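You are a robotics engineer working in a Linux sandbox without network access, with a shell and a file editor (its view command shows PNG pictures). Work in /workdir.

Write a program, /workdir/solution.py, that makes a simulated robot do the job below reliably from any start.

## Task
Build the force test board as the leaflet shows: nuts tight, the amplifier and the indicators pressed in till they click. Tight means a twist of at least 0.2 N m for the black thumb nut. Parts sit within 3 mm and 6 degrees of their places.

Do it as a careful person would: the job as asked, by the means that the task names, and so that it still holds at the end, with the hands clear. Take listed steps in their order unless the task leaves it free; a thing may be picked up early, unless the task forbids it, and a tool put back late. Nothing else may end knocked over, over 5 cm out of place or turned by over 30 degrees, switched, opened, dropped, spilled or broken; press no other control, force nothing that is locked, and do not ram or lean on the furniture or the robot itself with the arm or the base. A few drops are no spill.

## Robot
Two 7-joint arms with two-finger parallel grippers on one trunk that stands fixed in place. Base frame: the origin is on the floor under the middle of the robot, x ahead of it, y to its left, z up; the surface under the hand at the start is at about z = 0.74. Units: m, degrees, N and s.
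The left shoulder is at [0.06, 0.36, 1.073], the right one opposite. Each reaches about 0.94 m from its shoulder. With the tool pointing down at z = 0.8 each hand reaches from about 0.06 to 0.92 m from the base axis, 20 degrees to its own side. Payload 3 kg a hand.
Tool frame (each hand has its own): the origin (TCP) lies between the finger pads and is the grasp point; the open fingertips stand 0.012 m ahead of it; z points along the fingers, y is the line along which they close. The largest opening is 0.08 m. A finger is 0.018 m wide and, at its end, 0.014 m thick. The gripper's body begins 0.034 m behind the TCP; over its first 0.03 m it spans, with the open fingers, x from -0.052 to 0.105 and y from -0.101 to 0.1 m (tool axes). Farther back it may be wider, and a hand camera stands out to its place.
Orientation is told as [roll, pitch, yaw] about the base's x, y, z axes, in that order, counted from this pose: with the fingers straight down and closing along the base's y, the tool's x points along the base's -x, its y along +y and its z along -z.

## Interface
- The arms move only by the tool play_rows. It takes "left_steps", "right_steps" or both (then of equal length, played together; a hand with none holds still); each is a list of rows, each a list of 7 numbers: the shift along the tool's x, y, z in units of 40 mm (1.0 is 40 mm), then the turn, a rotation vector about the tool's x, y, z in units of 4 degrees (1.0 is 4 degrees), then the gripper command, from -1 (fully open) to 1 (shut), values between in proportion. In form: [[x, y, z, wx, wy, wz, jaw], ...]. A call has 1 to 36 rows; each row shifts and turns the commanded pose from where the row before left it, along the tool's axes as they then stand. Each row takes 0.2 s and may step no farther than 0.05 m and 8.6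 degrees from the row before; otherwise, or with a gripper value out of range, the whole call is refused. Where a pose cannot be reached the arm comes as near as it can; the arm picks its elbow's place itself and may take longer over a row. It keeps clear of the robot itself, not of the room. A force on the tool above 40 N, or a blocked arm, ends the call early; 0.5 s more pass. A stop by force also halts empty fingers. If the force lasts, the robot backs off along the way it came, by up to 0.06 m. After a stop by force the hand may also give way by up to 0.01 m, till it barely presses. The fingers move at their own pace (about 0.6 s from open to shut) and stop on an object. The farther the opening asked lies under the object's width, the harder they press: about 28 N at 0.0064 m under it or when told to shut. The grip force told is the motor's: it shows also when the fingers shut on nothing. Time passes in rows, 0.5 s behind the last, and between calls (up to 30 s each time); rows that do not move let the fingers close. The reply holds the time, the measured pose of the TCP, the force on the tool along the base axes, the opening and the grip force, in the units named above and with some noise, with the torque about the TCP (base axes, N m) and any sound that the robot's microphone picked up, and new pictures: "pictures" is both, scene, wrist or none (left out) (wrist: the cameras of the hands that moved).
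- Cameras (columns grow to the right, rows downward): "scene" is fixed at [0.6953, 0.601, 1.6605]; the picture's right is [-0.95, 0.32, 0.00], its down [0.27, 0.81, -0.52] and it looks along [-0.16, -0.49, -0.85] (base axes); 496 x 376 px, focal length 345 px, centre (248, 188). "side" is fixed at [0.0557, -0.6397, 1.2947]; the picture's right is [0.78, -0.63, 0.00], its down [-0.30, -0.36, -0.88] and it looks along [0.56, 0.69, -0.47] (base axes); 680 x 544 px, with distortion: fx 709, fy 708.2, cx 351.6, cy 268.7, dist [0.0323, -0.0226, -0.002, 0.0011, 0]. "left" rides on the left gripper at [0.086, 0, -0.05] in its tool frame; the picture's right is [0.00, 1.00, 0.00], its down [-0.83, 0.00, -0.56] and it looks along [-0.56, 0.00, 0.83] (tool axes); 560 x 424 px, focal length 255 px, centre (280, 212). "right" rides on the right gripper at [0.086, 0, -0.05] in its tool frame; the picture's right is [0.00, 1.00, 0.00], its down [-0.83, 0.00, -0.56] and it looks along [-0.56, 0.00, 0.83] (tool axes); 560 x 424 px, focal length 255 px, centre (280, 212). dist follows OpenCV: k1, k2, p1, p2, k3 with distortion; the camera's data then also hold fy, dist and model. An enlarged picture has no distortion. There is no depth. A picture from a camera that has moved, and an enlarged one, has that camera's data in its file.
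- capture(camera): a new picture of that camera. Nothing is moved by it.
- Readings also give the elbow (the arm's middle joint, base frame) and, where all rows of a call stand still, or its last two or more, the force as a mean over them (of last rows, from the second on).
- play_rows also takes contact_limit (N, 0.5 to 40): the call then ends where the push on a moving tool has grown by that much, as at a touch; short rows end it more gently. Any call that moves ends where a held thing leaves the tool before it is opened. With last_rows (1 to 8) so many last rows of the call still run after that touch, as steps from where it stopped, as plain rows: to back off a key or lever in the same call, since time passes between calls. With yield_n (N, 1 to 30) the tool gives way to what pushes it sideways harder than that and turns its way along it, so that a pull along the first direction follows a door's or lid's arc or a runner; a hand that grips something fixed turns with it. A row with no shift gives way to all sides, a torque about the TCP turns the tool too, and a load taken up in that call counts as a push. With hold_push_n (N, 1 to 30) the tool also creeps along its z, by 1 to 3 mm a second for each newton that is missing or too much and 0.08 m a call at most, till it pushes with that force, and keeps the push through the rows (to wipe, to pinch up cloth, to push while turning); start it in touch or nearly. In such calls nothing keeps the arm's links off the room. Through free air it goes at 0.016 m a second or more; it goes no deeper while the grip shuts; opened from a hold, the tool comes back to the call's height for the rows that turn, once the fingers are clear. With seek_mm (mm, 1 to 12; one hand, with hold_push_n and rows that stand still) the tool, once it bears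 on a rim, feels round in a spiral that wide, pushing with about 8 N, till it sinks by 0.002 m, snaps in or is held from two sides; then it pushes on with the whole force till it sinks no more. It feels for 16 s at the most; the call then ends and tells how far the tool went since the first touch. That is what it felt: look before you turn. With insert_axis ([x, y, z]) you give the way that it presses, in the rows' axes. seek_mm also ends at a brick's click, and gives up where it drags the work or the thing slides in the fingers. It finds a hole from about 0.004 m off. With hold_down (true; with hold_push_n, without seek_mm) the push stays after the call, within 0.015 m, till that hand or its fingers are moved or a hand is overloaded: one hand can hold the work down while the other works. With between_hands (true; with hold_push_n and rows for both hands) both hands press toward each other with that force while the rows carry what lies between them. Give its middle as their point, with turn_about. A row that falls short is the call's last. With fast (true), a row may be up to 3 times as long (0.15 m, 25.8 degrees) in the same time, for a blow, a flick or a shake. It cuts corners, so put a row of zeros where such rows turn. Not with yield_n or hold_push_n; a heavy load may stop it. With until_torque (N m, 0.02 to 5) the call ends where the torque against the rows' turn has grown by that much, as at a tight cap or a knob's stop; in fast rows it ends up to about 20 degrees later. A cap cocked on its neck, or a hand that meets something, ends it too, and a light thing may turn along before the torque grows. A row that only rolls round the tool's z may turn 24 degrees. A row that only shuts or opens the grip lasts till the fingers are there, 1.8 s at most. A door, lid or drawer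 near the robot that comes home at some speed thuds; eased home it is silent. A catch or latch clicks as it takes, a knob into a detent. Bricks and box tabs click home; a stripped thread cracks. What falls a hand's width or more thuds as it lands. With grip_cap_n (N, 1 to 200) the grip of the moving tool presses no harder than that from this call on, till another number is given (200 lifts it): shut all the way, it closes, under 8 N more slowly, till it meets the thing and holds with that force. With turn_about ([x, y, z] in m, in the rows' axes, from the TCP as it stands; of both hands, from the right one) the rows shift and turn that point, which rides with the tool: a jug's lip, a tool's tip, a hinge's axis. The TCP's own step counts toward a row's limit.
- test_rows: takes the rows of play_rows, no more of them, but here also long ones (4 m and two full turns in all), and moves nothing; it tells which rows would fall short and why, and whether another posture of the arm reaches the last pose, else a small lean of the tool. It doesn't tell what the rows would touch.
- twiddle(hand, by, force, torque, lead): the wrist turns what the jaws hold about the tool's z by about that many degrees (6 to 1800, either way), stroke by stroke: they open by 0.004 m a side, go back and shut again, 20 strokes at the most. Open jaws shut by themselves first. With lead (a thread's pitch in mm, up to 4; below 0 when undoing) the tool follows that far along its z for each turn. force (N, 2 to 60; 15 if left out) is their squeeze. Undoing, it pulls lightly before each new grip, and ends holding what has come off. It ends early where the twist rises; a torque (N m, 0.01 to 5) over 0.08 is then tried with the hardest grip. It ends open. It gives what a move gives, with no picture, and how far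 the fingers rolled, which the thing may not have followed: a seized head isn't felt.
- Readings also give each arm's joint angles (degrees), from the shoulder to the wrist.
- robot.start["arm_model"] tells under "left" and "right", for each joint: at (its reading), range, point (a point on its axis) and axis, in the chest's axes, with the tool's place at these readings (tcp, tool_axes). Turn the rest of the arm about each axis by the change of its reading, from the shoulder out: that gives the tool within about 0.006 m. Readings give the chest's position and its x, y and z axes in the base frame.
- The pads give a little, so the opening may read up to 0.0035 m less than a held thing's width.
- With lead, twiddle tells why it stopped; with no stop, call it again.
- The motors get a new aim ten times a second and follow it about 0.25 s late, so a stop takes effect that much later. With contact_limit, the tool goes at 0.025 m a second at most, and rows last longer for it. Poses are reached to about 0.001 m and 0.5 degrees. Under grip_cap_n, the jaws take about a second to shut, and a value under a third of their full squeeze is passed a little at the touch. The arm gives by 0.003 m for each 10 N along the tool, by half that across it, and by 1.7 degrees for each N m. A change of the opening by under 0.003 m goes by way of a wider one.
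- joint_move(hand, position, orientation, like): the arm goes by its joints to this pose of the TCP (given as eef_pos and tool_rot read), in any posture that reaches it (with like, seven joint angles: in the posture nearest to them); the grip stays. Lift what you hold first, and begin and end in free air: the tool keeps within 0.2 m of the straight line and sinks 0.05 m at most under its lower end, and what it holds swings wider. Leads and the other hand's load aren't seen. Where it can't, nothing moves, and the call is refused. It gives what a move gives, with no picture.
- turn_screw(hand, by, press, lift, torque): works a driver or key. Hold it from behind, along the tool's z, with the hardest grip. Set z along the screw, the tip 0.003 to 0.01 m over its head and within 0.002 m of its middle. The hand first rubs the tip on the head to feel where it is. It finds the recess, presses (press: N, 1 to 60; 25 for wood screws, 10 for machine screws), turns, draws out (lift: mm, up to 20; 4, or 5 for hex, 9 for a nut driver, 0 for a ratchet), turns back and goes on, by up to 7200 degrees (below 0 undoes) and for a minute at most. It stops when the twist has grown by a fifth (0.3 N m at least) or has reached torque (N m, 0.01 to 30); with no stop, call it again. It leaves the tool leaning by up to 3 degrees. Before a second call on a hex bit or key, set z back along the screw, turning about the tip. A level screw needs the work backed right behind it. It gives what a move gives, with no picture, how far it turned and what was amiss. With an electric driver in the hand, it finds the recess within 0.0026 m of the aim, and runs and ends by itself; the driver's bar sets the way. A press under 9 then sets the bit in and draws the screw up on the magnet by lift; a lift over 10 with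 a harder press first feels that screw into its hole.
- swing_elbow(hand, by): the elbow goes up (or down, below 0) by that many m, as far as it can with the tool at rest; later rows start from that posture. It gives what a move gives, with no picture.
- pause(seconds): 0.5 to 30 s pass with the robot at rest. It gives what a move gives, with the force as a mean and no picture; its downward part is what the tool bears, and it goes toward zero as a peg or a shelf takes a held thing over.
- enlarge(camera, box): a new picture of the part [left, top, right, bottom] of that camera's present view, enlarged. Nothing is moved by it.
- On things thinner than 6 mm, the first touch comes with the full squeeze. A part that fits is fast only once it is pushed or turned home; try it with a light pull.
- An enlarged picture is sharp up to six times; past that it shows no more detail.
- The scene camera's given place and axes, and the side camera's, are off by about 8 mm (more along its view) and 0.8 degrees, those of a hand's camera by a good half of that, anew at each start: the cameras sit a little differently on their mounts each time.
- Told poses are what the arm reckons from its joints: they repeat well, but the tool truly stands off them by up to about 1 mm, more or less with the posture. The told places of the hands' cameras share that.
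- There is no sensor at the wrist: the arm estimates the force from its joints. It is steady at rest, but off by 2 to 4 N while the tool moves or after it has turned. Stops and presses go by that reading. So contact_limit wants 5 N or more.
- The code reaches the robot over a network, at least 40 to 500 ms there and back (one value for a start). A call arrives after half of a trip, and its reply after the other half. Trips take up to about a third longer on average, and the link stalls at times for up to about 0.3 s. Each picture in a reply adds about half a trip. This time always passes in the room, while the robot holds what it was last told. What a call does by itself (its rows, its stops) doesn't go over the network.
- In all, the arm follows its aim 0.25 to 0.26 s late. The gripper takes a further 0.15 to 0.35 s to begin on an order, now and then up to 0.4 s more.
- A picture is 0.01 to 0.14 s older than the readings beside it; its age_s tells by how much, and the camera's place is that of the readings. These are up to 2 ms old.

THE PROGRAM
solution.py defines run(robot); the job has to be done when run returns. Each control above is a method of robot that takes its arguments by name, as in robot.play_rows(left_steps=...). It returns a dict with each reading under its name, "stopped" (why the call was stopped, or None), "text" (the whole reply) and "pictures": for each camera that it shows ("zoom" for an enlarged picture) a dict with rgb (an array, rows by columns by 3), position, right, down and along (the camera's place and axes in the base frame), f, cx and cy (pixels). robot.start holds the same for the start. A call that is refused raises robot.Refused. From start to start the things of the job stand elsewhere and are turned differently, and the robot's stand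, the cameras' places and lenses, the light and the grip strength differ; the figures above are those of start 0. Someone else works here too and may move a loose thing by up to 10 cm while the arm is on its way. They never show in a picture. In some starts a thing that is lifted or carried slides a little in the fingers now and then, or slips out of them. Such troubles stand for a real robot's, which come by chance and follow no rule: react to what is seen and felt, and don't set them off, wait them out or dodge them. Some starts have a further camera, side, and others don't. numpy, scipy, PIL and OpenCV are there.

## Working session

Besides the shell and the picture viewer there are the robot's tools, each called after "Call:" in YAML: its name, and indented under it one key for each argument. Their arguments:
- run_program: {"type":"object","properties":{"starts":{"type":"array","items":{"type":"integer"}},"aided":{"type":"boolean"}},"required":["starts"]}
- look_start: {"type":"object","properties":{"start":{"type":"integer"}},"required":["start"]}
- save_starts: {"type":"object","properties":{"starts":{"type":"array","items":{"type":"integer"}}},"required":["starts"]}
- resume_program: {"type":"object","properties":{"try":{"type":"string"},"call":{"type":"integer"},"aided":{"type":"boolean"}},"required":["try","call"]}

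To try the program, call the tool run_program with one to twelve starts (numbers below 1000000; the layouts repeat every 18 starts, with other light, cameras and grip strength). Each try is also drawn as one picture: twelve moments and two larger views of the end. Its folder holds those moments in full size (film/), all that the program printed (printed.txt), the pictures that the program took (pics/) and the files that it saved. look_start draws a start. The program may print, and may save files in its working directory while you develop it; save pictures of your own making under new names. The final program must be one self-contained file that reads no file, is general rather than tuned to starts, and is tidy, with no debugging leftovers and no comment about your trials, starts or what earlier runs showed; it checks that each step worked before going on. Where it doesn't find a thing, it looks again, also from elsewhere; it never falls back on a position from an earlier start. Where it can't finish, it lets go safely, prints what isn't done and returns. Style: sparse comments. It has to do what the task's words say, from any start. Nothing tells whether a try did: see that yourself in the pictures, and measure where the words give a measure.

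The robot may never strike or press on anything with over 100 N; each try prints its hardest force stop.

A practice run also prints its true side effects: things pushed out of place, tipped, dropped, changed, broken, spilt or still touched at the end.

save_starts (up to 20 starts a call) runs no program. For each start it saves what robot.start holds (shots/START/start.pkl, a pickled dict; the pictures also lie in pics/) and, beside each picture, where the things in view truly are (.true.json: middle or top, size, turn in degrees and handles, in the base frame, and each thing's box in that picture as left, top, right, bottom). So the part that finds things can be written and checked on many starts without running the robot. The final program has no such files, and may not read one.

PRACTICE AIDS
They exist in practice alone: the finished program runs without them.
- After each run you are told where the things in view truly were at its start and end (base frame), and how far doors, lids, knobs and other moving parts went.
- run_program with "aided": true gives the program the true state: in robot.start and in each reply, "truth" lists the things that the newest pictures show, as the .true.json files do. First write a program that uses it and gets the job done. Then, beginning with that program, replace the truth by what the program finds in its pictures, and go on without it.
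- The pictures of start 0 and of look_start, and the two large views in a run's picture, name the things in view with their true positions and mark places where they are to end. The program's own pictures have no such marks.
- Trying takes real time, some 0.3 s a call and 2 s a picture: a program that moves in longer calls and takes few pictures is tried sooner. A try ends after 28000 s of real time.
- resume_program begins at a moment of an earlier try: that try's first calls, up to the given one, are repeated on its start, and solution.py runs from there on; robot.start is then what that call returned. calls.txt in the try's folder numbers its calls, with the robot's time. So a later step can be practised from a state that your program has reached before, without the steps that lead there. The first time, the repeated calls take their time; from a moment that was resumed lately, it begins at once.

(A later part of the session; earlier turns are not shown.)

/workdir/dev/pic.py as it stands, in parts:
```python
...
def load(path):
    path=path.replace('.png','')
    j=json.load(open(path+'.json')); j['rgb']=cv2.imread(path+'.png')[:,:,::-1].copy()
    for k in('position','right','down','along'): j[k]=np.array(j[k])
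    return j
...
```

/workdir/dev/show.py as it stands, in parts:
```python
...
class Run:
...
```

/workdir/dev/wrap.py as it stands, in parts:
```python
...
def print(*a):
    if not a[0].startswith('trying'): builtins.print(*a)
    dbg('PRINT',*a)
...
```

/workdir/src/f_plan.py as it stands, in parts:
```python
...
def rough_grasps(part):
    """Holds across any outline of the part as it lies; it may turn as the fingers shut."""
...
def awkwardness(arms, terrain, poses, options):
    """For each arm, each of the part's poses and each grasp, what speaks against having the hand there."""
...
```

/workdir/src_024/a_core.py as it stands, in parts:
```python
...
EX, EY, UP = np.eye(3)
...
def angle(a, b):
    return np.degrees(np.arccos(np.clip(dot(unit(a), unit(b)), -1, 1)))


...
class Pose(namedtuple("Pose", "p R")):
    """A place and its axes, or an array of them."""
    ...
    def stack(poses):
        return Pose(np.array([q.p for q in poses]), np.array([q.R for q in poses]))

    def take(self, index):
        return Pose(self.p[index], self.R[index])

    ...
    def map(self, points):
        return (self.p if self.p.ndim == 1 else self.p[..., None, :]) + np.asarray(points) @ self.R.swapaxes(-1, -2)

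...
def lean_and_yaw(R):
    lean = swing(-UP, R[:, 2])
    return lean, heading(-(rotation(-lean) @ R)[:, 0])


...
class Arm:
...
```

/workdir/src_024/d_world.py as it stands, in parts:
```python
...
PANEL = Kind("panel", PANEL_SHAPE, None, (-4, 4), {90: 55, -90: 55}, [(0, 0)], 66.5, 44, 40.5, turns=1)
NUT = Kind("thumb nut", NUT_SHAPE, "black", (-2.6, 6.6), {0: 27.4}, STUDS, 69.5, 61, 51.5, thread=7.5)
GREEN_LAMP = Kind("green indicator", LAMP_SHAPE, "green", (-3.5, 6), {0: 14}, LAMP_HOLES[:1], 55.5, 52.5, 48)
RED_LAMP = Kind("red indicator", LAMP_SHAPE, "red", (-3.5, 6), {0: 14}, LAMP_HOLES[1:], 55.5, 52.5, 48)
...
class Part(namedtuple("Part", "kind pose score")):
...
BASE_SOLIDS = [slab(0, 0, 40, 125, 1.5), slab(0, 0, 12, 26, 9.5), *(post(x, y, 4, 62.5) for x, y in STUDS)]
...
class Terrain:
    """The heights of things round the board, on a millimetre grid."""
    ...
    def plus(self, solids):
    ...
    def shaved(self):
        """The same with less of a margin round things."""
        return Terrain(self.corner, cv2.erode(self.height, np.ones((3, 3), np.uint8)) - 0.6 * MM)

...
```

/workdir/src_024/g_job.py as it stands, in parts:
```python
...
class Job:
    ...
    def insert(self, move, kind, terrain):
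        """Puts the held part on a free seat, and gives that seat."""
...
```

Call:
run_program:
  starts: [81,82,83,84,89,90,91,92,93,94,95,96]

```text
start 81: the program ran to its end; ended at 998 s after 448 calls; force stops 0; side effects: none; picture: runs/024_start81/film.png
truly, at the start (base frame, m): rubber damper middle [0.479, 0.346, 0.745], turned 70.0 degrees; load cell middle [0.764, 0.344, 0.758], turned 40.0 degrees; brass spacer middle [0.463, 0.22, 0.744], turned -7.0 degrees; rubber damper middle [0.687, 0.449, 0.754], turned 74.0 degrees; load cell middle [0.761, 0.44, 0.758], turned -85.0 degrees; brass spacer middle [0.604, 0.331, 0.754], turned 83.0 degrees; white lamp panel middle [0.715, 0.055, 0.766], turned -90.0 degrees; black thumb nut middle [0.494, -0.314, 0.75], turned -24.0 degrees; black thumb nut middle [0.645, -0.179, 0.757], turned 149.0 degrees; green amplifier middle [0.478, -0.188, 0.752], turned 47.0 degrees; red indicator middle [0.492, 0.078, 0.751], turned 162.0 degrees; red indicator middle [0.609, -0.128, 0.761], turned 19.0 degrees; green indicator middle [0.584, -0.33, 0.761], turned 156.0 degrees; red indicator middle [0.551, -0.168, 0.761], turned -99.0 degrees; red indicator middle [0.586, -0.296, 0.761], turned 40.0 degrees; force board base middle [0.59, 0.055, 0.786], turned -90.0 degrees
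truly, at the end (base frame, m): rubber damper middle [0.591, 0.149, 0.767], turned 93.0 degrees; load cell middle [0.592, 0.149, 0.78], turned 48.0 degrees; brass spacer middle [0.591, 0.149, 0.792], turned 33.0 degrees; rubber damper middle [0.59, -0.041, 0.767], turned 76.0 degrees; load cell middle [0.59, -0.041, 0.78], turned -99.0 degrees; brass spacer middle [0.59, -0.041, 0.792], turned -22.0 degrees; white lamp panel middle [0.591, 0.053, 0.801], turned -91.0 degrees; black thumb nut middle [0.589, -0.041, 0.812], turned 121.0 degrees; green amplifier middle [0.59, 0.054, 0.776], turned 90.0 degrees; red indicator middle [0.579, 0.107, 0.809], turned 80.0 degrees; red indicator middle [0.602, 0.026, 0.809], turned 15.0 degrees; green indicator middle [0.579, 0.053, 0.809], turned -146.0 degrees; red indicator middle [0.603, 0.08, 0.809], turned -56.0 degrees; red indicator middle [0.578, -0.001, 0.809], turned 37.0 degrees
The board is built.

start 82: the program ran to its end; ended at 1004 s after 456 calls; force stops 1, the hardest at 40 N; side effects: none; picture: runs/024_start82/film.png
truly, at the start (base frame, m): rubber damper middle [0.75, 0.179, 0.755], turned 44.0 degrees; load cell middle [0.65, 0.407, 0.754], turned -119.0 degrees; brass spacer middle [0.692, 0.179, 0.754], turned -144.0 degrees; rubber damper middle [0.5, 0.359, 0.753], turned -84.0 degrees; load cell middle [0.712, 0.309, 0.758], turned 143.0 degrees; brass spacer middle [0.578, 0.382, 0.754], turned 165.0 degrees; white lamp panel middle [0.715, 0.005, 0.766], turned -90.0 degrees; black thumb nut middle [0.733, -0.221, 0.757], turned 12.0 degrees; black thumb nut middle [0.566, -0.235, 0.757], turned -17.0 degrees; green amplifier middle [0.67, -0.256, 0.762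], turned 87.0 degrees; red indicator middle [0.777, -0.351, 0.751], turned -28.0 degrees; red indicator middle [0.659, -0.405, 0.751], turned 46.0 degrees; green indicator middle [0.395, -0.337, 0.747], turned -79.0 degrees; red indicator middle [0.649, -0.11, 0.761], turned 0.0 degrees; red indicator middle [0.734, -0.349, 0.761], turned -76.0 degrees; force board base middle [0.59, 0.005, 0.786], turned -90.0 degrees
truly, at the end (base frame, m): rubber damper middle [0.591, 0.1, 0.767], turned 36.0 degrees; load cell middle [0.589, -0.09, 0.78], turned 167.0 degrees; brass spacer middle [0.589, -0.09, 0.792], turned -154.0 degrees; rubber damper middle [0.59, -0.089, 0.767], turned -25.0 degrees; load cell middle [0.591, 0.101, 0.78], turned 155.0 degrees; brass spacer middle [0.592, 0.1, 0.792], turned 144.0 degrees; white lamp panel middle [0.591, 0.005, 0.801], turned -91.0 degrees; black thumb nut middle [0.591, 0.1, 0.812], turned -7.0 degrees; black thumb nut middle [0.589, -0.09, 0.812], turned -30.0 degrees; green amplifier middle [0.59, 0.005, 0.776], turned 89.0 degrees; red indicator middle [0.579, 0.059, 0.809], turned 44.0 degrees; red indicator middle [0.603, 0.032, 0.809], turned 137.0 degrees; green indicator middle [0.579, 0.005, 0.809], turned -20.0 degrees; red indicator middle [0.602, -0.022, 0.809], turned 7.0 degrees; red indicator middle [0.578, -0.049, 0.809], turned -95.0 degrees
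The board is built.

start 83: the program ran to its end; ended at 1061 s after 459 calls; force stops 0; side effects: none; picture: runs/024_start83/film.png
truly, at the start (base frame, m): rubber damper middle [0.775, 0.372, 0.751], turned 5.0 degrees; load cell middle [0.562, 0.486, 0.758], turned 68.0 degrees; brass spacer middle [0.647, 0.391, 0.754], turned 172.0 degrees; rubber damper middle [0.743, 0.307, 0.755], turned -105.0 degrees; load cell middle [0.516, 0.377, 0.758], turned 75.0 degrees; brass spacer middle [0.666, 0.458, 0.754], turned -179.0 degrees; white lamp panel middle [0.715, 0.105, 0.766], turned -90.0 degrees; black thumb nut middle [0.773, -0.187, 0.752], turned -165.0 degrees; black thumb nut middle [0.755, -0.083, 0.757], turned -141.0 degrees; green amplifier middle [0.489, -0.277, 0.755], turned -62.0 degrees; red indicator middle [0.608, -0.156, 0.761], turned -88.0 degrees; red indicator middle [0.523, -0.063, 0.761], turned -133.0 degrees; green indicator middle [0.575, -0.306, 0.751], turned -63.0 degrees; red indicator middle [0.523, 0.009, 0.761], turned 175.0 degrees; red indicator middle [0.783, -0.24, 0.751], turned 113.0 degrees; force board base middle [0.59, 0.105, 0.786], turned -90.0 degrees
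truly, at the end (base frame, m): rubber damper middle [0.589, 0.201, 0.767], turned -86.0 degrees; load cell middle [0.589, 0.201, 0.78], turned 46.0 degrees; brass spacer middle [0.59, 0.202, 0.792], turned 169.0 degrees; rubber damper middle [0.589, 0.011, 0.767], turned -91.0 degrees; load cell middle [0.589, 0.011, 0.78], turned 104.0 degrees; brass spacer middle [0.589, 0.011, 0.792], turned 131.0 degrees; white lamp panel middle [0.589, 0.107, 0.801], turned -90.0 degrees; black thumb nut middle [0.589, 0.011, 0.812], turned -96.0 degrees; black thumb nut middle [0.589, 0.201, 0.812], turned -126.0 degrees; green amplifier middle [0.589, 0.106, 0.776], turned -90.0 degrees; red indicator middle [0.601, 0.08, 0.809], turned -107.0 degrees; red indicator middle [0.601, 0.134, 0.809], turned -149.0 degrees; green indicator middle [0.577, 0.107, 0.809], turned 53.0 degrees; red indicator middle [0.577, 0.161, 0.809], turned 94.0 degrees
The board is built.

start 84: the program ran to its end; ended at 1186 s after 533 calls; force stops 0; side effects: none; picture: runs/024_start84/film.png
truly, at the start (base frame, m): rubber damper middle [0.501, 0.157, 0.753], turned 62.0 degrees; load cell middle [0.515, 0.386, 0.758], turned 46.0 degrees; brass spacer middle [0.66, 0.592, 0.754], turned 172.0 degrees; rubber damper middle [0.429, 0.371, 0.745], turned -65.0 degrees; load cell middle [0.785, 0.506, 0.748], turned 18.0 degrees; brass spacer middle [0.649, 0.515, 0.754], turned 175.0 degrees; white lamp panel middle [0.715, 0.205, 0.766], turned -90.0 degrees; black thumb nut middle [0.547, 0.048, 0.757], turned 75.0 degrees; black thumb nut middle [0.718, -0.221, 0.747], turned -145.0 degrees; green amplifier middle [0.769, -0.131, 0.757], turned -29.0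 degrees; red indicator middle [0.667, 0.098, 0.761], turned -179.0 degrees; red indicator middle [0.527, -0.044, 0.761], turned -173.0 degrees; green indicator middle [0.648, 0.027, 0.761], turned 168.0 degrees; red indicator middle [0.647, -0.144, 0.761], turned -24.0 degrees; red indicator middle [0.624, -0.2, 0.751], turned 86.0 degrees; force board base middle [0.59, 0.205, 0.786], turned -90.0 degrees
truly, at the end (base frame, m): rubber damper middle [0.59, 0.111, 0.767], turned 78.0 degrees; load cell middle [0.59, 0.301, 0.78], turned 37.0 degrees; brass spacer middle [0.591, 0.301, 0.792], turned -146.0 degrees; rubber damper middle [0.591, 0.301, 0.767], turned -62.0 degrees; load cell middle [0.59, 0.112, 0.78], turned -107.0 degrees; brass spacer middle [0.589, 0.112, 0.792], turned 67.0 degrees; white lamp panel middle [0.591, 0.206, 0.801], turned -90.0 degrees; black thumb nut middle [0.589, 0.111, 0.812], turned 54.0 degrees; black thumb nut middle [0.591, 0.301, 0.812], turned -63.0 degrees; green amplifier middle [0.59, 0.206, 0.776], turned 90.0 degrees; red indicator middle [0.579, 0.26, 0.809], turned 110.0 degrees; red indicator middle [0.603, 0.233, 0.809], turned -169.0 degrees; green indicator middle [0.579, 0.206, 0.809], turned -176.0 degrees; red indicator middle [0.578, 0.152, 0.809], turned 27.0 degrees; red indicator middle [0.603, 0.179, 0.809], turned 174.0 degrees
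The board is built.

start 89: the program ran to its end; ended at 1001 s after 494 calls; force stops 0; side effects: none; picture: runs/024_start89/film.png
truly, at the start (base frame, m): rubber damper middle [0.577, 0.387, 0.755], turned 172.0 degrees; load cell middle [0.804, 0.367, 0.758], turned 12.0 degrees; brass spacer middle [0.734, 0.418, 0.754], turned 118.0 degrees; rubber damper middle [0.715, 0.266, 0.755], turned 89.0 degrees; load cell middle [0.587, 0.246, 0.758], turned -8.0 degrees; brass spacer middle [0.621, 0.434, 0.754], turned -177.0 degrees; white lamp panel middle [0.765, 0.055, 0.766], turned -90.0 degrees; black thumb nut middle [0.613, -0.373, 0.747], turned -146.0 degrees; black thumb nut middle [0.765, -0.375, 0.747], turned 58.0 degrees; green amplifier middle [0.684, -0.356, 0.752], turned 38.0 degrees; red indicator middle [0.784, -0.209, 0.761], turned 159.0 degrees; red indicator middle [0.546, -0.066, 0.751], turned 143.0 degrees; green indicator middle [0.637, -0.295, 0.761], turned -164.0 degrees; red indicator middle [0.666, -0.231, 0.761], turned 12.0 degrees; red indicator middle [0.833, -0.104, 0.751], turned -86.0 degrees; force board base middle [0.64, 0.055, 0.786], turned -90.0 degrees
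truly, at the end (base frame, m): rubber damper middle [0.639, -0.039, 0.767], turned 134.0 degrees; load cell middle [0.641, 0.151, 0.78], turned 14.0 degrees; brass spacer middle [0.64, -0.039, 0.792], turned 50.0 degrees; rubber damper middle [0.641, 0.151, 0.767], turned 69.0 degrees; load cell middle [0.639, -0.039, 0.78], turned 13.0 degrees; brass spacer middle [0.641, 0.15, 0.792], turned 140.0 degrees; white lamp panel middle [0.641, 0.055, 0.801], turned -91.0 degrees; black thumb nut middle [0.639, -0.039, 0.812], turned 156.0 degrees; black thumb nut middle [0.641, 0.151, 0.812], turned 79.0 degrees; green amplifier middle [0.64, 0.056, 0.776], turned 89.0 degrees; red indicator middle [0.653, 0.082, 0.809], turned -173.0 degrees; red indicator middle [0.629, 0.109, 0.809], turned 60.0 degrees; green indicator middle [0.629, 0.055, 0.809], turned -141.0 degrees; red indicator middle [0.652, 0.028, 0.809], turned -5.0 degrees; red indicator middle [0.628, 0.001, 0.809], turned -13.0 degrees
The board is built.

start 90: the program ran to its end; ended at 856 s after 450 calls; force stops 0; side effects: none; picture: runs/024_start90/film.png
truly, at the start (base frame, m): rubber damper middle [0.487, 0.003, 0.75], turned 37.0 degrees; load cell middle [0.547, 0.37, 0.758], turned -56.0 degrees; brass spacer middle [0.602, 0.261, 0.754], turned -75.0 degrees; rubber damper middle [0.489, 0.16, 0.75], turned -1.0 degrees; load cell middle [0.783, 0.432, 0.748], turned 74.0 degrees; brass spacer middle [0.655, 0.315, 0.754], turned -109.0 degrees; white lamp panel middle [0.715, 0.105, 0.766], turned -90.0 degrees; black thumb nut middle [0.615, -0.219, 0.757], turned -158.0 degrees; black thumb nut middle [0.625, -0.158, 0.757], turned -88.0 degrees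; green amplifier middle [0.488, -0.253, 0.752], turned 75.0 degrees; red indicator middle [0.666, -0.195, 0.761], turned -98.0 degrees; red indicator middle [0.741, -0.171, 0.761], turned 137.0 degrees; green indicator middle [0.665, 0.024, 0.761], turned 151.0 degrees; red indicator middle [0.707, -0.321, 0.751], turned -130.0 degrees; red indicator middle [0.818, -0.103, 0.747], turned -86.0 degrees; force board base middle [0.59, 0.105, 0.786], turned -90.0 degrees
truly, at the end (base frame, m): rubber damper middle [0.59, 0.011, 0.767], turned 33.0 degrees; load cell middle [0.59, 0.2, 0.78], turned -63.0 degrees; brass spacer middle [0.589, 0.011, 0.792], turned -141.0 degrees; rubber damper middle [0.59, 0.201, 0.767], turned -4.0 degrees; load cell middle [0.589, 0.011, 0.78], turned 107.0 degrees; brass spacer middle [0.591, 0.201, 0.792], turned -106.0 degrees; white lamp panel middle [0.59, 0.106, 0.801], turned -90.0 degrees; black thumb nut middle [0.589, 0.011, 0.812], turned -157.0 degrees; black thumb nut middle [0.59, 0.201, 0.812], turned 177.0 degrees; green amplifier middle [0.59, 0.106, 0.776], turned 91.0 degrees; red indicator middle [0.602, 0.079, 0.809], turned -119.0 degrees; red indicator middle [0.578, 0.16, 0.809], turned 53.0 degrees; green indicator middle [0.578, 0.106, 0.809], turned 159.0 degrees; red indicator middle [0.577, 0.052, 0.809], turned -71.0 degrees; red indicator middle [0.602, 0.133, 0.809], turned 167.0 degrees
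The board is built.

start 91: the program ran to its end; ended at 1143 s after 495 calls; force stops 0; side effects: none; picture: runs/024_start91/film.png
truly, at the start (base frame, m): rubber damper middle [0.698, 0.269, 0.755], turned -19.0 degrees; load cell middle [0.731, 0.491, 0.758], turned -139.0 degrees; brass spacer middle [0.658, 0.396, 0.754], turned -132.0 degrees; rubber damper middle [0.548, 0.148, 0.752], turned -77.0 degrees; load cell middle [0.831, 0.355, 0.753], turned 47.0 degrees; brass spacer middle [0.856, 0.498, 0.744], turned -6.0 degrees; white lamp panel middle [0.765, 0.105, 0.766], turned -90.0 degrees; black thumb nut middle [0.809, -0.183, 0.757], turned 115.0 degrees; black thumb nut middle [0.588, -0.197, 0.757], turned 121.0 degrees; green amplifier middle [0.692, -0.317, 0.752], turned -138.0 degrees; red indicator middle [0.537, -0.264, 0.751], turned -119.0 degrees; red indicator middle [0.586, -0.34, 0.747], turned 179.0 degrees; green indicator middle [0.563, -0.033, 0.761], turned -30.0 degrees; red indicator middle [0.827, 0.16, 0.747], turned -91.0 degrees; red indicator middle [0.797, -0.326, 0.751], turned -127.0 degrees; force board base middle [0.64, 0.105, 0.786], turned -90.0 degrees
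truly, at the end (base frame, m): rubber damper middle [0.64, 0.011, 0.767], turned -55.0 degrees; load cell middle [0.641, 0.201, 0.78], turned -128.0 degrees; brass spacer middle [0.639, 0.011, 0.792], turned -68.0 degrees; rubber damper middle [0.641, 0.201, 0.767], turned -78.0 degrees; load cell middle [0.639, 0.011, 0.78], turned 74.0 degrees; brass spacer middle [0.641, 0.201, 0.792], turned 59.0 degrees; white lamp panel middle [0.641, 0.106, 0.801], turned -91.0 degrees; black thumb nut middle [0.641, 0.201, 0.812], turned 115.0 degrees; black thumb nut middle [0.639, 0.011, 0.812], turned -176.0 degrees; green amplifier middle [0.64, 0.106, 0.776], turned 89.0 degrees; red indicator middle [0.652, 0.079, 0.809], turned -31.0 degrees; red indicator middle [0.628, 0.052, 0.809], turned -134.0 degrees; green indicator middle [0.629, 0.106, 0.809], turned -29.0 degrees; red indicator middle [0.653, 0.133, 0.809], turned 135.0 degrees; red indicator middle [0.629, 0.16, 0.809], turned -129.0 degrees
The board is built.

start 92: the program ran to its end; ended at 1072 s after 503 calls; force stops 0; side effects: none; picture: runs/024_start92/film.png
truly, at the start (base frame, m): rubber damper middle [0.512, 0.27, 0.745], turned -45.0 degrees; load cell middle [0.804, 0.139, 0.758], turned -104.0 degrees; brass spacer middle [0.478, 0.207, 0.744], turned 5.0 degrees; rubber damper middle [0.686, 0.189, 0.755], turned -75.0 degrees; load cell middle [0.833, 0.233, 0.748], turned -167.0 degrees; brass spacer middle [0.59, 0.043, 0.754], turned -149.0 degrees; white lamp panel middle [0.765, -0.145, 0.766], turned -90.0 degrees; black thumb nut middle [0.826, -0.164, 0.749], turned 152.0 degrees; black thumb nut middle [0.567, -0.542, 0.752], turned 158.0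 degrees; green amplifier middle [0.545, -0.462, 0.758], turned 132.0 degrees; red indicator middle [0.499, -0.359, 0.747], turned -95.0 degrees; red indicator middle [0.674, -0.594, 0.747], turned -165.0 degrees; green indicator middle [0.577, -0.238, 0.761], turned -56.0 degrees; red indicator middle [0.689, -0.417, 0.761], turned -116.0 degrees; red indicator middle [0.831, -0.228, 0.751], turned 149.0 degrees; force board base middle [0.64, -0.145, 0.786], turned -90.0 degrees
truly, at the end (base frame, m): rubber damper middle [0.64, -0.239, 0.767], turned 104.0 degrees; load cell middle [0.641, -0.048, 0.78], turned -104.0 degrees; brass spacer middle [0.639, -0.238, 0.792], turned 1.0 degrees; rubber damper middle [0.641, -0.049, 0.767], turned -95.0 degrees; load cell middle [0.639, -0.238, 0.78], turned 133.0 degrees; brass spacer middle [0.641, -0.049, 0.792], turned -129.0 degrees; white lamp panel middle [0.641, -0.143, 0.801], turned -90.0 degrees; black thumb nut middle [0.641, -0.049, 0.812], turned 43.0 degrees; black thumb nut middle [0.639, -0.239, 0.812], turned -62.0 degrees; green amplifier middle [0.64, -0.144, 0.776], turned 89.0 degrees; red indicator middle [0.653, -0.116, 0.809], turned 89.0 degrees; red indicator middle [0.629, -0.089, 0.809], turned -94.0 degrees; green indicator middle [0.629, -0.143, 0.809], turned -61.0 degrees; red indicator middle [0.653, -0.17, 0.809], turned -122.0 degrees; red indicator middle [0.628, -0.197, 0.809], turned -128.0 degrees
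The board is built.

start 93: the program ran to its end; ended at 968 s after 478 calls; force stops 0; side effects: none; picture: runs/024_start93/film.png
truly, at the start (base frame, m): rubber damper middle [0.542, 0.353, 0.751], turned -177.0 degrees; load cell middle [0.631, 0.294, 0.758], turned 14.0 degrees; brass spacer middle [0.673, 0.364, 0.754], turned -108.0 degrees; rubber damper middle [0.784, 0.39, 0.755], turned -151.0 degrees; load cell middle [0.537, 0.09, 0.748], turned 38.0 degrees; brass spacer middle [0.76, 0.453, 0.75], turned 135.0 degrees; white lamp panel middle [0.765, 0.055, 0.766], turned -90.0 degrees; black thumb nut middle [0.78, -0.268, 0.757], turned 80.0 degrees; black thumb nut middle [0.809, -0.331, 0.757], turned 65.0 degrees; green amplifier middle [0.589, -0.178, 0.762], turned -86.0 degrees; red indicator middle [0.713, -0.04, 0.761], turned 146.0 degrees; red indicator middle [0.693, -0.223, 0.761], turned -143.0 degrees; green indicator middle [0.672, -0.162, 0.761], turned -99.0 degrees; red indicator middle [0.702, -0.003, 0.761], turned 176.0 degrees; red indicator middle [0.827, -0.179, 0.751], turned -136.0 degrees; force board base middle [0.64, 0.055, 0.786], turned -90.0 degrees
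truly, at the end (base frame, m): rubber damper middle [0.641, 0.149, 0.767], turned -148.0 degrees; load cell middle [0.64, -0.041, 0.78], turned 10.0 degrees; brass spacer middle [0.641, 0.15, 0.792], turned 138.0 degrees; rubber damper middle [0.64, -0.041, 0.767], turned -144.0 degrees; load cell middle [0.641, 0.149, 0.78], turned 48.0 degrees; brass spacer middle [0.64, -0.04, 0.792], turned 38.0 degrees; white lamp panel middle [0.641, 0.054, 0.801], turned -91.0 degrees; black thumb nut middle [0.64, -0.041, 0.812], turned 64.0 degrees; black thumb nut middle [0.641, 0.149, 0.812], turned -1.0 degrees; green amplifier middle [0.64, 0.054, 0.776], turned -91.0 degrees; red indicator middle [0.652, 0.027, 0.809], turned 154.0 degrees; red indicator middle [0.653, 0.081, 0.809], turned -98.0 degrees; green indicator middle [0.629, 0.054, 0.809], turned -78.0 degrees; red indicator middle [0.628, 0.0, 0.809], turned 126.0 degrees; red indicator middle [0.629, 0.108, 0.809], turned -43.0 degrees
The board is built.

start 94: the program ran to its end; ended at 869 s after 444 calls; force stops 0; side effects: none; picture: runs/024_start94/film.png
truly, at the start (base frame, m): rubber damper middle [0.581, 0.217, 0.755], turned -99.0 degrees; load cell middle [0.747, 0.451, 0.756], turned -25.0 degrees; brass spacer middle [0.811, 0.387, 0.754], turned -81.0 degrees; rubber damper middle [0.765, 0.304, 0.755], turned -147.0 degrees; load cell middle [0.579, 0.277, 0.758], turned 170.0 degrees; brass spacer middle [0.597, 0.499, 0.744], turned 104.0 degrees; white lamp panel middle [0.765, 0.055, 0.766], turned -90.0 degrees; black thumb nut middle [0.855, -0.249, 0.747], turned 129.0 degrees; black thumb nut middle [0.71, -0.157, 0.757], turned 146.0 degrees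; green amplifier middle [0.639, -0.37, 0.752], turned -167.0 degrees; red indicator middle [0.825, 0.06, 0.751], turned 145.0 degrees; red indicator middle [0.697, -0.213, 0.761], turned 146.0 degrees; green indicator middle [0.557, -0.111, 0.761], turned -156.0 degrees; red indicator middle [0.45, 0.081, 0.747], turned -91.0 degrees; red indicator middle [0.499, -0.321, 0.747], turned 86.0 degrees; force board base middle [0.64, 0.055, 0.786], turned -90.0 degrees
truly, at the end (base frame, m): rubber damper middle [0.639, -0.04, 0.767], turned -87.0 degrees; load cell middle [0.639, -0.039, 0.78], turned -74.0 degrees; brass spacer middle [0.641, 0.151, 0.792], turned -72.0 degrees; rubber damper middle [0.641, 0.15, 0.767], turned -171.0 degrees; load cell middle [0.641, 0.151, 0.78], turned 177.0 degrees; brass spacer middle [0.639, -0.039, 0.792], turned 73.0 degrees; white lamp panel middle [0.64, 0.056, 0.801], turned -91.0 degrees; black thumb nut middle [0.641, 0.15, 0.812], turned 93.0 degrees; black thumb nut middle [0.639, -0.04, 0.812], turned 105.0 degrees; green amplifier middle [0.64, 0.055, 0.776], turned -90.0 degrees; red indicator middle [0.629, 0.11, 0.809], turned 76.0 degrees; red indicator middle [0.653, 0.082, 0.809], turned -169.0 degrees; green indicator middle [0.628, 0.056, 0.809], turned -151.0 degrees; red indicator middle [0.652, 0.028, 0.809], turned 120.0 degrees; red indicator middle [0.627, 0.002, 0.809], turned -104.0 degrees
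The board is built.

start 95: the program ran to its end; ended at 1060 s after 512 calls; force stops 0; side effects: none; picture: runs/024_start95/film.png
truly, at the start (base frame, m): rubber damper middle [0.74, 0.417, 0.755], turned 97.0 degrees; load cell middle [0.64, 0.6, 0.756], turned -152.0 degrees; brass spacer middle [0.819, 0.632, 0.744], turned 30.0 degrees; rubber damper middle [0.568, 0.287, 0.755], turned 91.0 degrees; load cell middle [0.55, 0.451, 0.756], turned -92.0 degrees; brass spacer middle [0.725, 0.198, 0.754], turned -168.0 degrees; white lamp panel middle [0.765, 0.205, 0.766], turned -90.0 degrees; black thumb nut middle [0.531, 0.103, 0.747], turned 44.0 degrees; black thumb nut middle [0.851, -0.178, 0.747], turned 144.0 degrees; green amplifier middle [0.596, 0.027, 0.762], turned -117.0 degrees; red indicator middle [0.644, -0.235, 0.751], turned 21.0 degrees; red indicator middle [0.596, -0.154, 0.761], turned 172.0 degrees; green indicator middle [0.713, -0.001, 0.761], turned 27.0 degrees; red indicator middle [0.76, -0.108, 0.761], turned -103.0 degrees; red indicator middle [0.609, -0.199, 0.751], turned 45.0 degrees; force board base middle [0.64, 0.205, 0.786], turned -90.0 degrees
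truly, at the end (base frame, m): rubber damper middle [0.641, 0.301, 0.767], turned 102.0 degrees; load cell middle [0.639, 0.111, 0.78], turned 168.0 degrees; rubber damper middle [0.639, 0.11, 0.767], turned 69.0 degrees; load cell middle [0.64, 0.3, 0.78], turned -64.0 degrees; brass spacer middle [0.639, 0.111, 0.792], turned 99.0 degrees; white lamp panel middle [0.64, 0.206, 0.801], turned -90.0 degrees; black thumb nut middle [0.639, 0.111, 0.812], turned 13.0 degrees; black thumb nut middle [0.641, 0.301, 0.812], turned 180.0 degrees; green amplifier middle [0.64, 0.206, 0.776], turned -90.0 degrees; red indicator middle [0.653, 0.233, 0.809], turned 127.0 degrees; red indicator middle [0.652, 0.179, 0.809], turned 170.0 degrees; green indicator middle [0.628, 0.206, 0.809], turned 45.0 degrees; red indicator middle [0.628, 0.152, 0.809], turned -94.0 degrees; red indicator middle [0.629, 0.26, 0.809], turned 66.0 degrees
The board is built.

start 96: the program ran to its end; ended at 1090 s after 533 calls; force stops 0; side effects: none; picture: runs/024_start96/film.png
truly, at the start (base frame, m): rubber damper middle [0.716, 0.208, 0.755], turned 87.0 degrees; load cell middle [0.679, 0.368, 0.758], turned -19.0 degrees; brass spacer middle [0.566, 0.411, 0.754], turned -39.0 degrees; rubber damper middle [0.774, 0.253, 0.755], turned 178.0 degrees; load cell middle [0.743, 0.515, 0.748], turned -99.0 degrees; brass spacer middle [0.531, 0.167, 0.744], turned -128.0 degrees; white lamp panel middle [0.765, 0.105, 0.766], turned -90.0 degrees; black thumb nut middle [0.531, -0.006, 0.747], turned 29.0 degrees; black thumb nut middle [0.781, -0.331, 0.747], turned 122.0 degrees; green amplifier middle [0.553, -0.159, 0.757], turned 12.0 degrees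; red indicator middle [0.795, -0.227, 0.761], turned 134.0 degrees; red indicator middle [0.65, -0.317, 0.751], turned -57.0 degrees; green indicator middle [0.829, -0.157, 0.751], turned 133.0 degrees; red indicator middle [0.847, 0.091, 0.751], turned 35.0 degrees; red indicator middle [0.736, -0.256, 0.761], turned -38.0 degrees; force board base middle [0.64, 0.105, 0.786], turned -90.0 degrees
truly, at the end (base frame, m): rubber damper middle [0.639, 0.011, 0.767], turned 96.0 degrees; load cell middle [0.641, 0.201, 0.78], turned -9.0 degrees; brass spacer middle [0.639, 0.011, 0.792], turned -19.0 degrees; rubber damper middle [0.641, 0.201, 0.767], turned 157.0 degrees; load cell middle [0.64, 0.011, 0.78], turned 180.0 degrees; brass spacer middle [0.641, 0.201, 0.792], turned -37.0 degrees; white lamp panel middle [0.641, 0.106, 0.801], turned -90.0 degrees; black thumb nut middle [0.639, 0.011, 0.812], turned -11.0 degrees; black thumb nut middle [0.641, 0.201, 0.812], turned -164.0 degrees; green amplifier middle [0.64, 0.106, 0.776], turned -91.0 degrees; red indicator middle [0.653, 0.079, 0.809], turned -104.0 degrees; red indicator middle [0.629, 0.16, 0.809], turned 113.0 degrees; green indicator middle [0.629, 0.106, 0.809], turned 119.0 degrees; red indicator middle [0.653, 0.133, 0.809], turned -161.0 degrees
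The board is built.
```

```bash
cd /workdir; for d in runs/024_start*; do echo $d snaps $(grep -c "heard:.*snap" $d/log.txt) pops $(grep -c "heard:.*pop" $d/log.txt) thud $(grep -c "thud" $d/log.txt) done $(grep -c "DONE" $d/log.txt) screwed $(grep -c "screwed True" $d/log.txt)/$(grep -c "screwed" $d/log.txt); done; grep -E "PRINT (trying|heard)|UNWIND|go FAILED|passed its limit|left the tool|leant|blocked|out of reach|pop|crack|CRASH|WRAPERR" runs/024_start*/log.txt | sed 's/runs.024_start//; s/.log.txt//' | cut -c1-210
```

```text
runs/024_start81 snaps 6 pops 0 thud 0 done 15 screwed 4/4
runs/024_start82 snaps 6 pops 0 thud 0 done 15 screwed 4/4
runs/024_start83 snaps 6 pops 0 thud 0 done 15 screwed 4/4
runs/024_start84 snaps 6 pops 0 thud 1 done 15 screwed 4/4
runs/024_start89 snaps 6 pops 0 thud 0 done 15 screwed 4/4
runs/024_start90 snaps 6 pops 0 thud 0 done 15 screwed 4/4
runs/024_start91 snaps 6 pops 0 thud 0 done 15 screwed 4/4
runs/024_start92 snaps 6 pops 0 thud 0 done 15 screwed 4/4
runs/024_start93 snaps 6 pops 0 thud 0 done 15 screwed 4/4
runs/024_start94 snaps 6 pops 0 thud 0 done 15 screwed 4/4
runs/024_start95 snaps 6 pops 0 thud 0 done 15 screwed 4/4
runs/024_start96 snaps 6 pops 0 thud 0 done 15 screwed 4/4
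81: 161.4 PRINT trying again: the rubber damper has moved
82: 858.1    > r [578.4 -48.8 817.0] F [-0.9, 0.5, -0.9] w22.2 stopped in row 1 (right hand): the force on the tool passed its limit at 40 N (the readings are from after the stop); the commanded pose is now the
83: 130.9 PRINT trying again: the rubber damper isn't where it was seen
84: 138.2    > r [661.6 64.5 869.4] F [0.6, 2.1, -2.6] w0.0 heard: thud | stopped in row 14 (right hand): the held thing left the tool; the commanded pose is now the measured one
84: 138.2  go FAILED right the hand was stopped on its way ([590.0 200.0 815.2] t170 h90 y-90) at ([661.6 64.5 869.4] t171 h107 y-139) strain 0.1562 [0.92, 9.97, 44.67, -51.2] [29.2, 45.5, 5.7, 81.6, 5.8, 50.7,
84: 138.2 PRINT trying again: the hand was stopped on its way
84: 333.4 PRINT trying again: the fingers didn't get the rubber damper
89: 330.4    > l [734.0 420.1 806.2] F [-0.6, -1.6, 1.1] w0.0 stopped in row 6 (left hand): the held thing left the tool; the commanded pose is now the measured one
89: 330.4 PRINT trying again: the brass spacer has slipped out
89: 615.6 PRINT trying again: the thumb nut has slipped out
89: 616.5    > r [765.3 -373.6 797.4] F [1.0, -0.8, -0.6] w0.0 stopped in row 1 (right hand): the held thing left the tool; the commanded pose is now the measured one
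89: 803.8 PRINT trying again: the red indicator isn't where it was seen
92: 115.3 PRINT trying again: the rubber damper isn't where it was seen
92: 785.3    > r [604.4 -468.8 845.0] F [1.7, 0.1, 1.7] w36.1 right hand out of reach, approached as far as the arm can: row 16 (row 16: joint 1, 7 at its end (1 is at the shoulder); short by 0.019 m and 0.0 de
92: 786.3    > r [605.0 -468.0 836.7] F [-1.5, -1.2, 0.1] w36.1 right hand out of reach, approached as far as the arm can: row 1 (row 1: joint 1, 7 at its end (1 is at the shoulder); short by 0.011 m and 1.0 de
92: 795.6  UNWIND right  [-17.2, -41.4, -6.7, 151.2, -4.8, 69.9, -20.6]
92: 795.6  go FAILED right the hand didn't get there ([603.4 -469.6 827.0] t160 h-15 y-15) at ([360.5 -500.4 1103.5] t180 h-90 y180) strain 2.688 [0.75, 3.78, 17.58, -48.58] [-17.2, -41.4, -6.7, 151.2, -4.8, 69
92: 800.4 PRINT trying again: too few places to look from
93: 121.1 PRINT trying again: the rubber damper isn't where it was seen
93: 752.3 PRINT trying again: the red indicator has moved
95: 119.5 PRINT trying again: the rubber damper isn't where it was seen
95: 367.1 PRINT trying again: the brass spacer isn't where it was seen
95: 607.8 PRINT trying again: the thumb nut isn't where it was seen
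95: 857.5 PRINT trying again: the green indicator isn't where it was seen
96: 111.3 PRINT trying again: the rubber damper isn't where it was seen
96: 716.9 PRINT trying again: no room for the fingers round the red indicator
96: 738.5 PRINT trying again: no room for the fingers round the red indicator
96: 804.2 PRINT trying again: no room for the fingers round the red indicator
96: 825.0 PRINT trying again: no room for the fingers round the red indicator
```

```bash
cd /workdir && grep -B6 -A4 "passed its limit" runs/024_start82/log.txt | cut -c1-170; echo; awk '$1>700 && $1<1000' runs/024_start96/log.txt | grep -E "INSPECT|plan|PRINT|DONE|pick|let go" | cut -c1-190; echo; awk '$1>770 && $1<830' runs/024_start92/log.txt | cut -c1-190; echo; awk '$1>125 && $1<345' runs/024_start84/log.txt | grep -E "INSPECT|plan|PRINT|DONE|pick|>" | cut -c1-190
```

```text
 834.3  plan right w14 pitch0 at [-0.0 -0.0 7.2] tilt0 yaw134  to None strain 0.0 crowd 0.0
 847.0  pick pic[94] s0.81 d[0.8 -1.2 -0.0] 0.0deg w13.2 g20 
 850.9  hand pic95 s0.73 moved [-0.1 -0.0 0.2] 0.2deg
 850.9  board pic[95] s0.87 d[0.0 0.2 -0.0] 0.0deg [-0.0 -0.1 -1.1] -0.67
 850.9  lined [577.7 -48.7 815.4] tilt0 yaw119 lift 3.5 i 3
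 857.0  let go [578.6 -49.1 817.1] w13.2 click False
 858.1    > r [578.4 -48.8 817.0] F [-0.9, 0.5, -0.9] w22.2 stopped in row 1 (right hand): the force on the tool passed its limit at 40 N (the readings are from after the
 861.3  board pic[96] s0.87 d[0.2 -0.2 0.2] 0.0deg [0.1 -0.3 -1.0] -0.64
 861.3  gauge red indicator 3 pic[96] s0.74 d[-0.1 -0.0 1.1] 0.1deg h 1.1
 861.3  press
 865.7    > r [578.2 -48.2 831.9] F [2.2, -0.3, -1.1] w0.0 heard: snap | stopped in row 9 (right hand): TOUCH

 712.9 DONE thumb nut 1 
 716.9 INSPECT red indicator ([207.6 -14.9 -11.7] t143 h166 y166) s0.70 -> red indicator ([207.4 -14.3 -11.1] t148 h165 y165) s0.77 [89, 90] 
 716.9 PRINT trying again: no room for the fingers round the red indicator
 738.5 INSPECT red indicator ([207.4 -14.3 -11.1] t148 h165 y165) s0.77 -> red indicator ([207.3 -14.3 -10.6] t146 h167 y167) s0.76 [94, 95] 
 738.5 PRINT trying again: no room for the fingers round the red indicator
 763.5 INSPECT green indicator ([189.0 -261.4 -9.2] t0 h141 y-30) s0.86 -> amplifier ([190.8 -261.9 -13.7] t23 h179 y0) s0.00 green indicator ([188.9 -261.6 -9.2] t0 h139 y-16) s0.78 [99, 10
 763.5  plan right w14 pitch-20 at [4.4 -0.0 8.7] tilt20 yaw-1  to None strain 0.4 crowd 0.0
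 774.8  pick pic[101] s0.80 d[-1.3 0.1 -0.0] 0.0deg w13.2 g21 
 783.5  let go [629.1 106.0 819.5] w13.2 click False
 794.3 DONE green indicator 0 
 804.2 INSPECT red indicator ([207.3 -14.3 -10.6] t146 h167 y167) s0.76 -> red indicator ([207.2 -14.4 -10.8] t149 h166 y166) s0.79 [105, 106] 
 804.2 PRINT trying again: no room for the fingers round the red indicator
 825.0 INSPECT red indicator ([207.2 -14.4 -10.8] t149 h166 y166) s0.79 -> red indicator ([207.6 -14.4 -10.7] t148 h165 y165) s0.79 [110, 111] 
 825.0 PRINT trying again: no room for the fingers round the red indicator
 852.1 INSPECT red indicator ([97.6 -367.4 -2.1] t36 h103 y-77) s0.84 -> red indicator ([96.4 -360.5 0.8] t0 h-139 y56) s0.91 [115, 116] 
 852.1  plan right w14 pitch0 at [-4.0 -0.0 8.8] tilt0 yaw71  to None strain 0.0 crowd 0.9
 862.5  pick pic[117] s0.81 d[-0.6 -1.2 -0.0] 0.0deg w13.0 g21 
 871.3  let go [629.5 47.5 818.4] w13.0 click True
 875.4 DONE red indicator 3 
 885.1 INSPECT red indicator ([207.6 -14.4 -10.7] t148 h165 y165) s0.79 -> red indicator ([206.8 -14.7 -10.7] t148 h164 y164) s0.79 [120, 121] 
 885.1  plan left w15 pitch125 at [-5.0 -0.2 10.0] tilt24 yaw-0 ROUGH to ([-160.0 -120.0 -9.2] t148 h164 y164) strain 1.4 crowd inf
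 898.6  pick pic[122] s0.78 d[-0.3 0.1 0.0] 0.2deg w13.0 g21 
 905.7  let go [480.4 -5.3 758.3] w13.0 click False
 912.6 INSPECT red indicator ([-160.0 -120.0 -9.2] t148 h74 y74) s0.90 -> red indicator ([-160.3 -119.7 -10.8] t145 h92 y92) s0.78 [123, 124] 
 912.6  plan right w14 pitch-105 at [-2.8 -0.0 8.7] tilt40 yaw92  to ([-50.0 -260.0 -3.3] t90 h180 y180) strain 0.0 crowd 0.2
 940.5  pick pic[125] s0.66 d[0.1 1.3 0.0] 0.1deg w13.0 g21 
 947.1  let go [594.1 -154.2 766.0] w13.0 click False
 953.4 INSPECT red indicator ([-50.0 -260.0 -2.2] t100 h180 y-180) s0.90 -> red indicator ([-47.8 -260.1 -3.3] t90 h-180 y-178) s0.81 [126, 127] 
 953.4  plan left w14 pitch-41 at [-1.2 -0.0 12.9] tilt49 yaw-180  to None strain 0.5 crowd 0.9
 974.1  pick pic[128] s0.75 d[0.4 -1.4 -0.0] 0.2deg w13.2 g21 
 983.7  let go [659.9 138.3 821.0] w13.2 click False
 994.9 DONE red indicator 1 

 779.6  screwed True  right [-99.4, -61.5, 113.6, 97.5, 61.9, 65.5, -154.5]
 780.8  board pic[90] s0.87 d[-0.6 0.7 0.1] 0.0deg [1.3 3.3 0.6] -0.29
 780.8  gauge thumb nut 1 pic[90] s0.56 d[-0.5 -0.5 -0.2] 0.1deg h -0.2
 780.8 DONE thumb nut 1 
 785.3    > r [604.4 -468.8 845.0] F [1.7, 0.1, 1.7] w36.1 right hand out of reach, approached as far as the arm can: row 16 (row 16: joint 1, 7 at its end (1 is at the shoulder); short by 0
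 786.3    > r [605.0 -468.0 836.7] F [-1.5, -1.2, 0.1] w36.1 right hand out of reach, approached as far as the arm can: row 1 (row 1: joint 1, 7 at its end (1 is at the shoulder); short by 0
 795.6  UNWIND right  [-17.2, -41.4, -6.7, 151.2, -4.8, 69.9, -20.6]
 795.6  go FAILED right the hand didn't get there ([603.4 -469.6 827.0] t160 h-15 y-15) at ([360.5 -500.4 1103.5] t180 h-90 y180) strain 2.688 [0.75, 3.78, 17.58, -48.58] [-17.2, -41.4, -6.7
 800.4 INSPECT red indicator ([32.6 -447.0 -14.2] t74 h109 y-71) s0.90 -> [] too few places to look from
 800.4 PRINT trying again: too few places to look from
 810.0 stock [92, 93, 94] indr 32,-446 t74 0.90; indr 48,-271 t0 0.82; indr -141,-212 t71 0.78; indg -63,-92 t0 0.76; indr 191,-82 t18 0.74; nutt 114,66 t156 0.59; damr 120,-81 t30 0.54; dam
 828.9 INSPECT red indicator ([32.6 -447.0 -14.2] t74 h109 y-71) s0.90 -> red indicator ([33.4 -447.7 -13.3] t90 h105 y118) s0.74 [95, 96] 
 828.9  plan right w14 pitch-49 at [-3.1 -0.0 12.8] tilt41 yaw105  to ([-49.8 180.0 -3.3] t90 h150 y150) strain 0.3 crowd 1.6

 134.8  pick pic[27] s0.64 d[0.5 -0.2 0.0] 0.4deg w29.4 g27 
 138.2    > r [661.6 64.5 869.4] F [0.6, 2.1, -2.6] w0.0 heard: thud | stopped in row 14 (right hand): the held thing left the tool; the commanded pose is now the measured one
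 138.2 PRINT trying again: the hand was stopped on its way
 238.2 INSPECT amplifier ([195.8 -232.0 -1.5] t100 h120 y-71) s0.67 -> amplifier ([191.0 -227.8 4.3] t100 h119 y-76) s0.77 green indicator ([204.5 -225.5 -5.7] t74 h125 y-55) s0.16 [46, 47] 
 238.2  plan right w33 pitch121 at [-0.0 -1.6 5.0] tilt18 yaw20 ROUGH to ([-159.9 -210.0 -2.9] t100 h119 y-76) strain 0.3 crowd 0.1
 258.7  pick pic[48] s0.88 d[0.4 0.5 0.0] 0.2deg w17.7 g27 
 275.1 INSPECT amplifier ([-159.9 -210.0 -2.9] t100 h-61 y104) s0.90 -> amplifier ([-160.8 -207.6 -5.8] t90 h-70 y-81) s0.71 green indicator ([-152.4 -205.6 -8.7] t113 h122 y122) s0.27 [49, 
 275.1  plan right w52 pitch53 at [-3.2 -0.0 12.9] tilt37 yaw110  to None strain 0.2 crowd 1.6
 288.8  pick pic[51] s0.85 d[0.3 0.4 0.0] 0.2deg w51.6 g27 
 301.1    > r [581.3 205.1 786.5] F [0.6, 0.3, 2.5] w51.6 heard: snap
 314.1 DONE amplifier 0 
 318.4 INSPECT rubber damper ([-89.6 -48.3 -8.3] t30 h179 y-1) s0.89 -> rubber damper ([-89.4 -48.7 -8.0] t29 h-178 y2) s0.82 thumb nut ([-83.0 -44.9 -2.7] t90 h-160 y17) s0.20 [54, 55] 
 318.4  plan left w38 pitch30 at [-4.0 -0.0 12.0] tilt15 yaw-24  to None strain 0.1 crowd 0.4
 333.4  pick pic[56] s0.77 d[0.3 0.6 0.0] 0.4deg w46.8 g0 the fingers didn't get the rubber damper
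 333.4 PRINT trying again: the fingers didn't get the rubber damper
```

```bash
cd /workdir && cat > dev/t_foot.py <<'EOF'
import sys,types,time; sys.path.insert(0,'/workdir/dev')
from show import *
for name in sys.argv[1:]:
    R=Run(name); W=pickle.load(open(R.dir+'/W.pkl','rb')); tray=Pose(*W['tray'])
    room=Terrain(W['room'][0],np.float32(W['room'][1])/1e4).plus([tray.map(x) for x in BASE_SOLIDS]+[(tray@q).map(K.shape.points) for K in (PANEL,NUT,GREEN_LAMP,RED_LAMP) for q in K.seats])
    rb=types.SimpleNamespace(start=pickle.load(open('/workdir/shots/6/start.pkl','rb'))); arms=[Arm(rb,'left'),Arm(rb,'right')]
    print(name,'leaflet',(Pose(*W['leaflet']).p-tray.p)*1e3)
    for r in R.rec:
        if r['tag']=='inspect' and r['kind']=='red indicator' and r['pose'][0][0]-tray.p[0]>.2:
            part=Part(RED_LAMP,Pose(*r['pose']),1); o=rough_grasps(part); T=room; out=[]
            for lv in range(5):
                t=time.time(); c=awkwardness(arms,T,Pose.stack([part.pose]),o)[:,0]+o.costs; n=np.isfinite(c).sum()
                a,g=np.unravel_index(c.argmin(),c.shape); tool=part.pose@o.poses.take(g)
                out.append('%d:%d'%(lv,n)+(' %s t%.0f y%.0f z%.1f'%('lr'[a],angle(tool.axis,-UP),lean_and_yaw(tool.R)[1],(tool.p-tray.p)[2]*1e3) if n else '')); T=T.shaved()
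            print('  ',np.round((part.pose.p-tray.p)*1e3,1),out,'%.1fs'%(time.time()-t))
EOF
ls -d runs/*start{6,24,42,60,78,96} 2>/dev/null; python3 dev/t_foot.py 024_start96 021_start78
```

```text
runs/010_start42
runs/013_start60
runs/021_start78
runs/024_start96
024_start96 leaflet [210.41567415 -10.82315515 -19.86118656]
   [207.4 -14.3 -11.1] ['0:0', '1:0', '2:0', '3:3 l t24 y0 z-4.0', '4:3 l t18 y0 z-3.2'] 0.1s
   [207.3 -14.3 -10.6] ['0:0', '1:0', '2:0', '3:3 l t24 y0 z-3.5', '4:3 l t18 y0 z-2.7'] 0.1s
   [207.2 -14.4 -10.8] ['0:0', '1:0', '2:0', '3:3 l t24 y0 z-3.7', '4:3 l t18 y0 z-2.8'] 0.1s
   [207.6 -14.4 -10.7] ['0:0', '1:0', '2:0', '3:2 l t24 y0 z-3.6', '4:3 l t18 y0 z-2.7'] 0.1s
   [206.8 -14.7 -10.7] ['0:0', '1:0', '2:2 l t24 y-0 z-3.6', '3:3 l t18 y-0 z-2.7', '4:3 l t24 y-0 z-3.6'] 0.1s
021_start78 leaflet [210.49961912 -11.21605272 -19.36627397]
   [207.1 -14.2  -9.9] ['0:0', '1:0', '2:0', '3:3 l t24 y-0 z-2.8', '4:4 l t24 y-0 z-2.8'] 0.1s
   [207.2 -14.2 -10.1] ['0:0', '1:0', '2:0', '3:3 l t24 y0 z-3.0', '4:4 l t24 y0 z-3.0'] 0.1s
   [206.8 -14.2 -10. ] ['0:0', '1:0', '2:2 l t24 y0 z-2.9', '3:3 l t24 y0 z-2.9', '4:4 l t24 y0 z-2.9'] 0.1s
```

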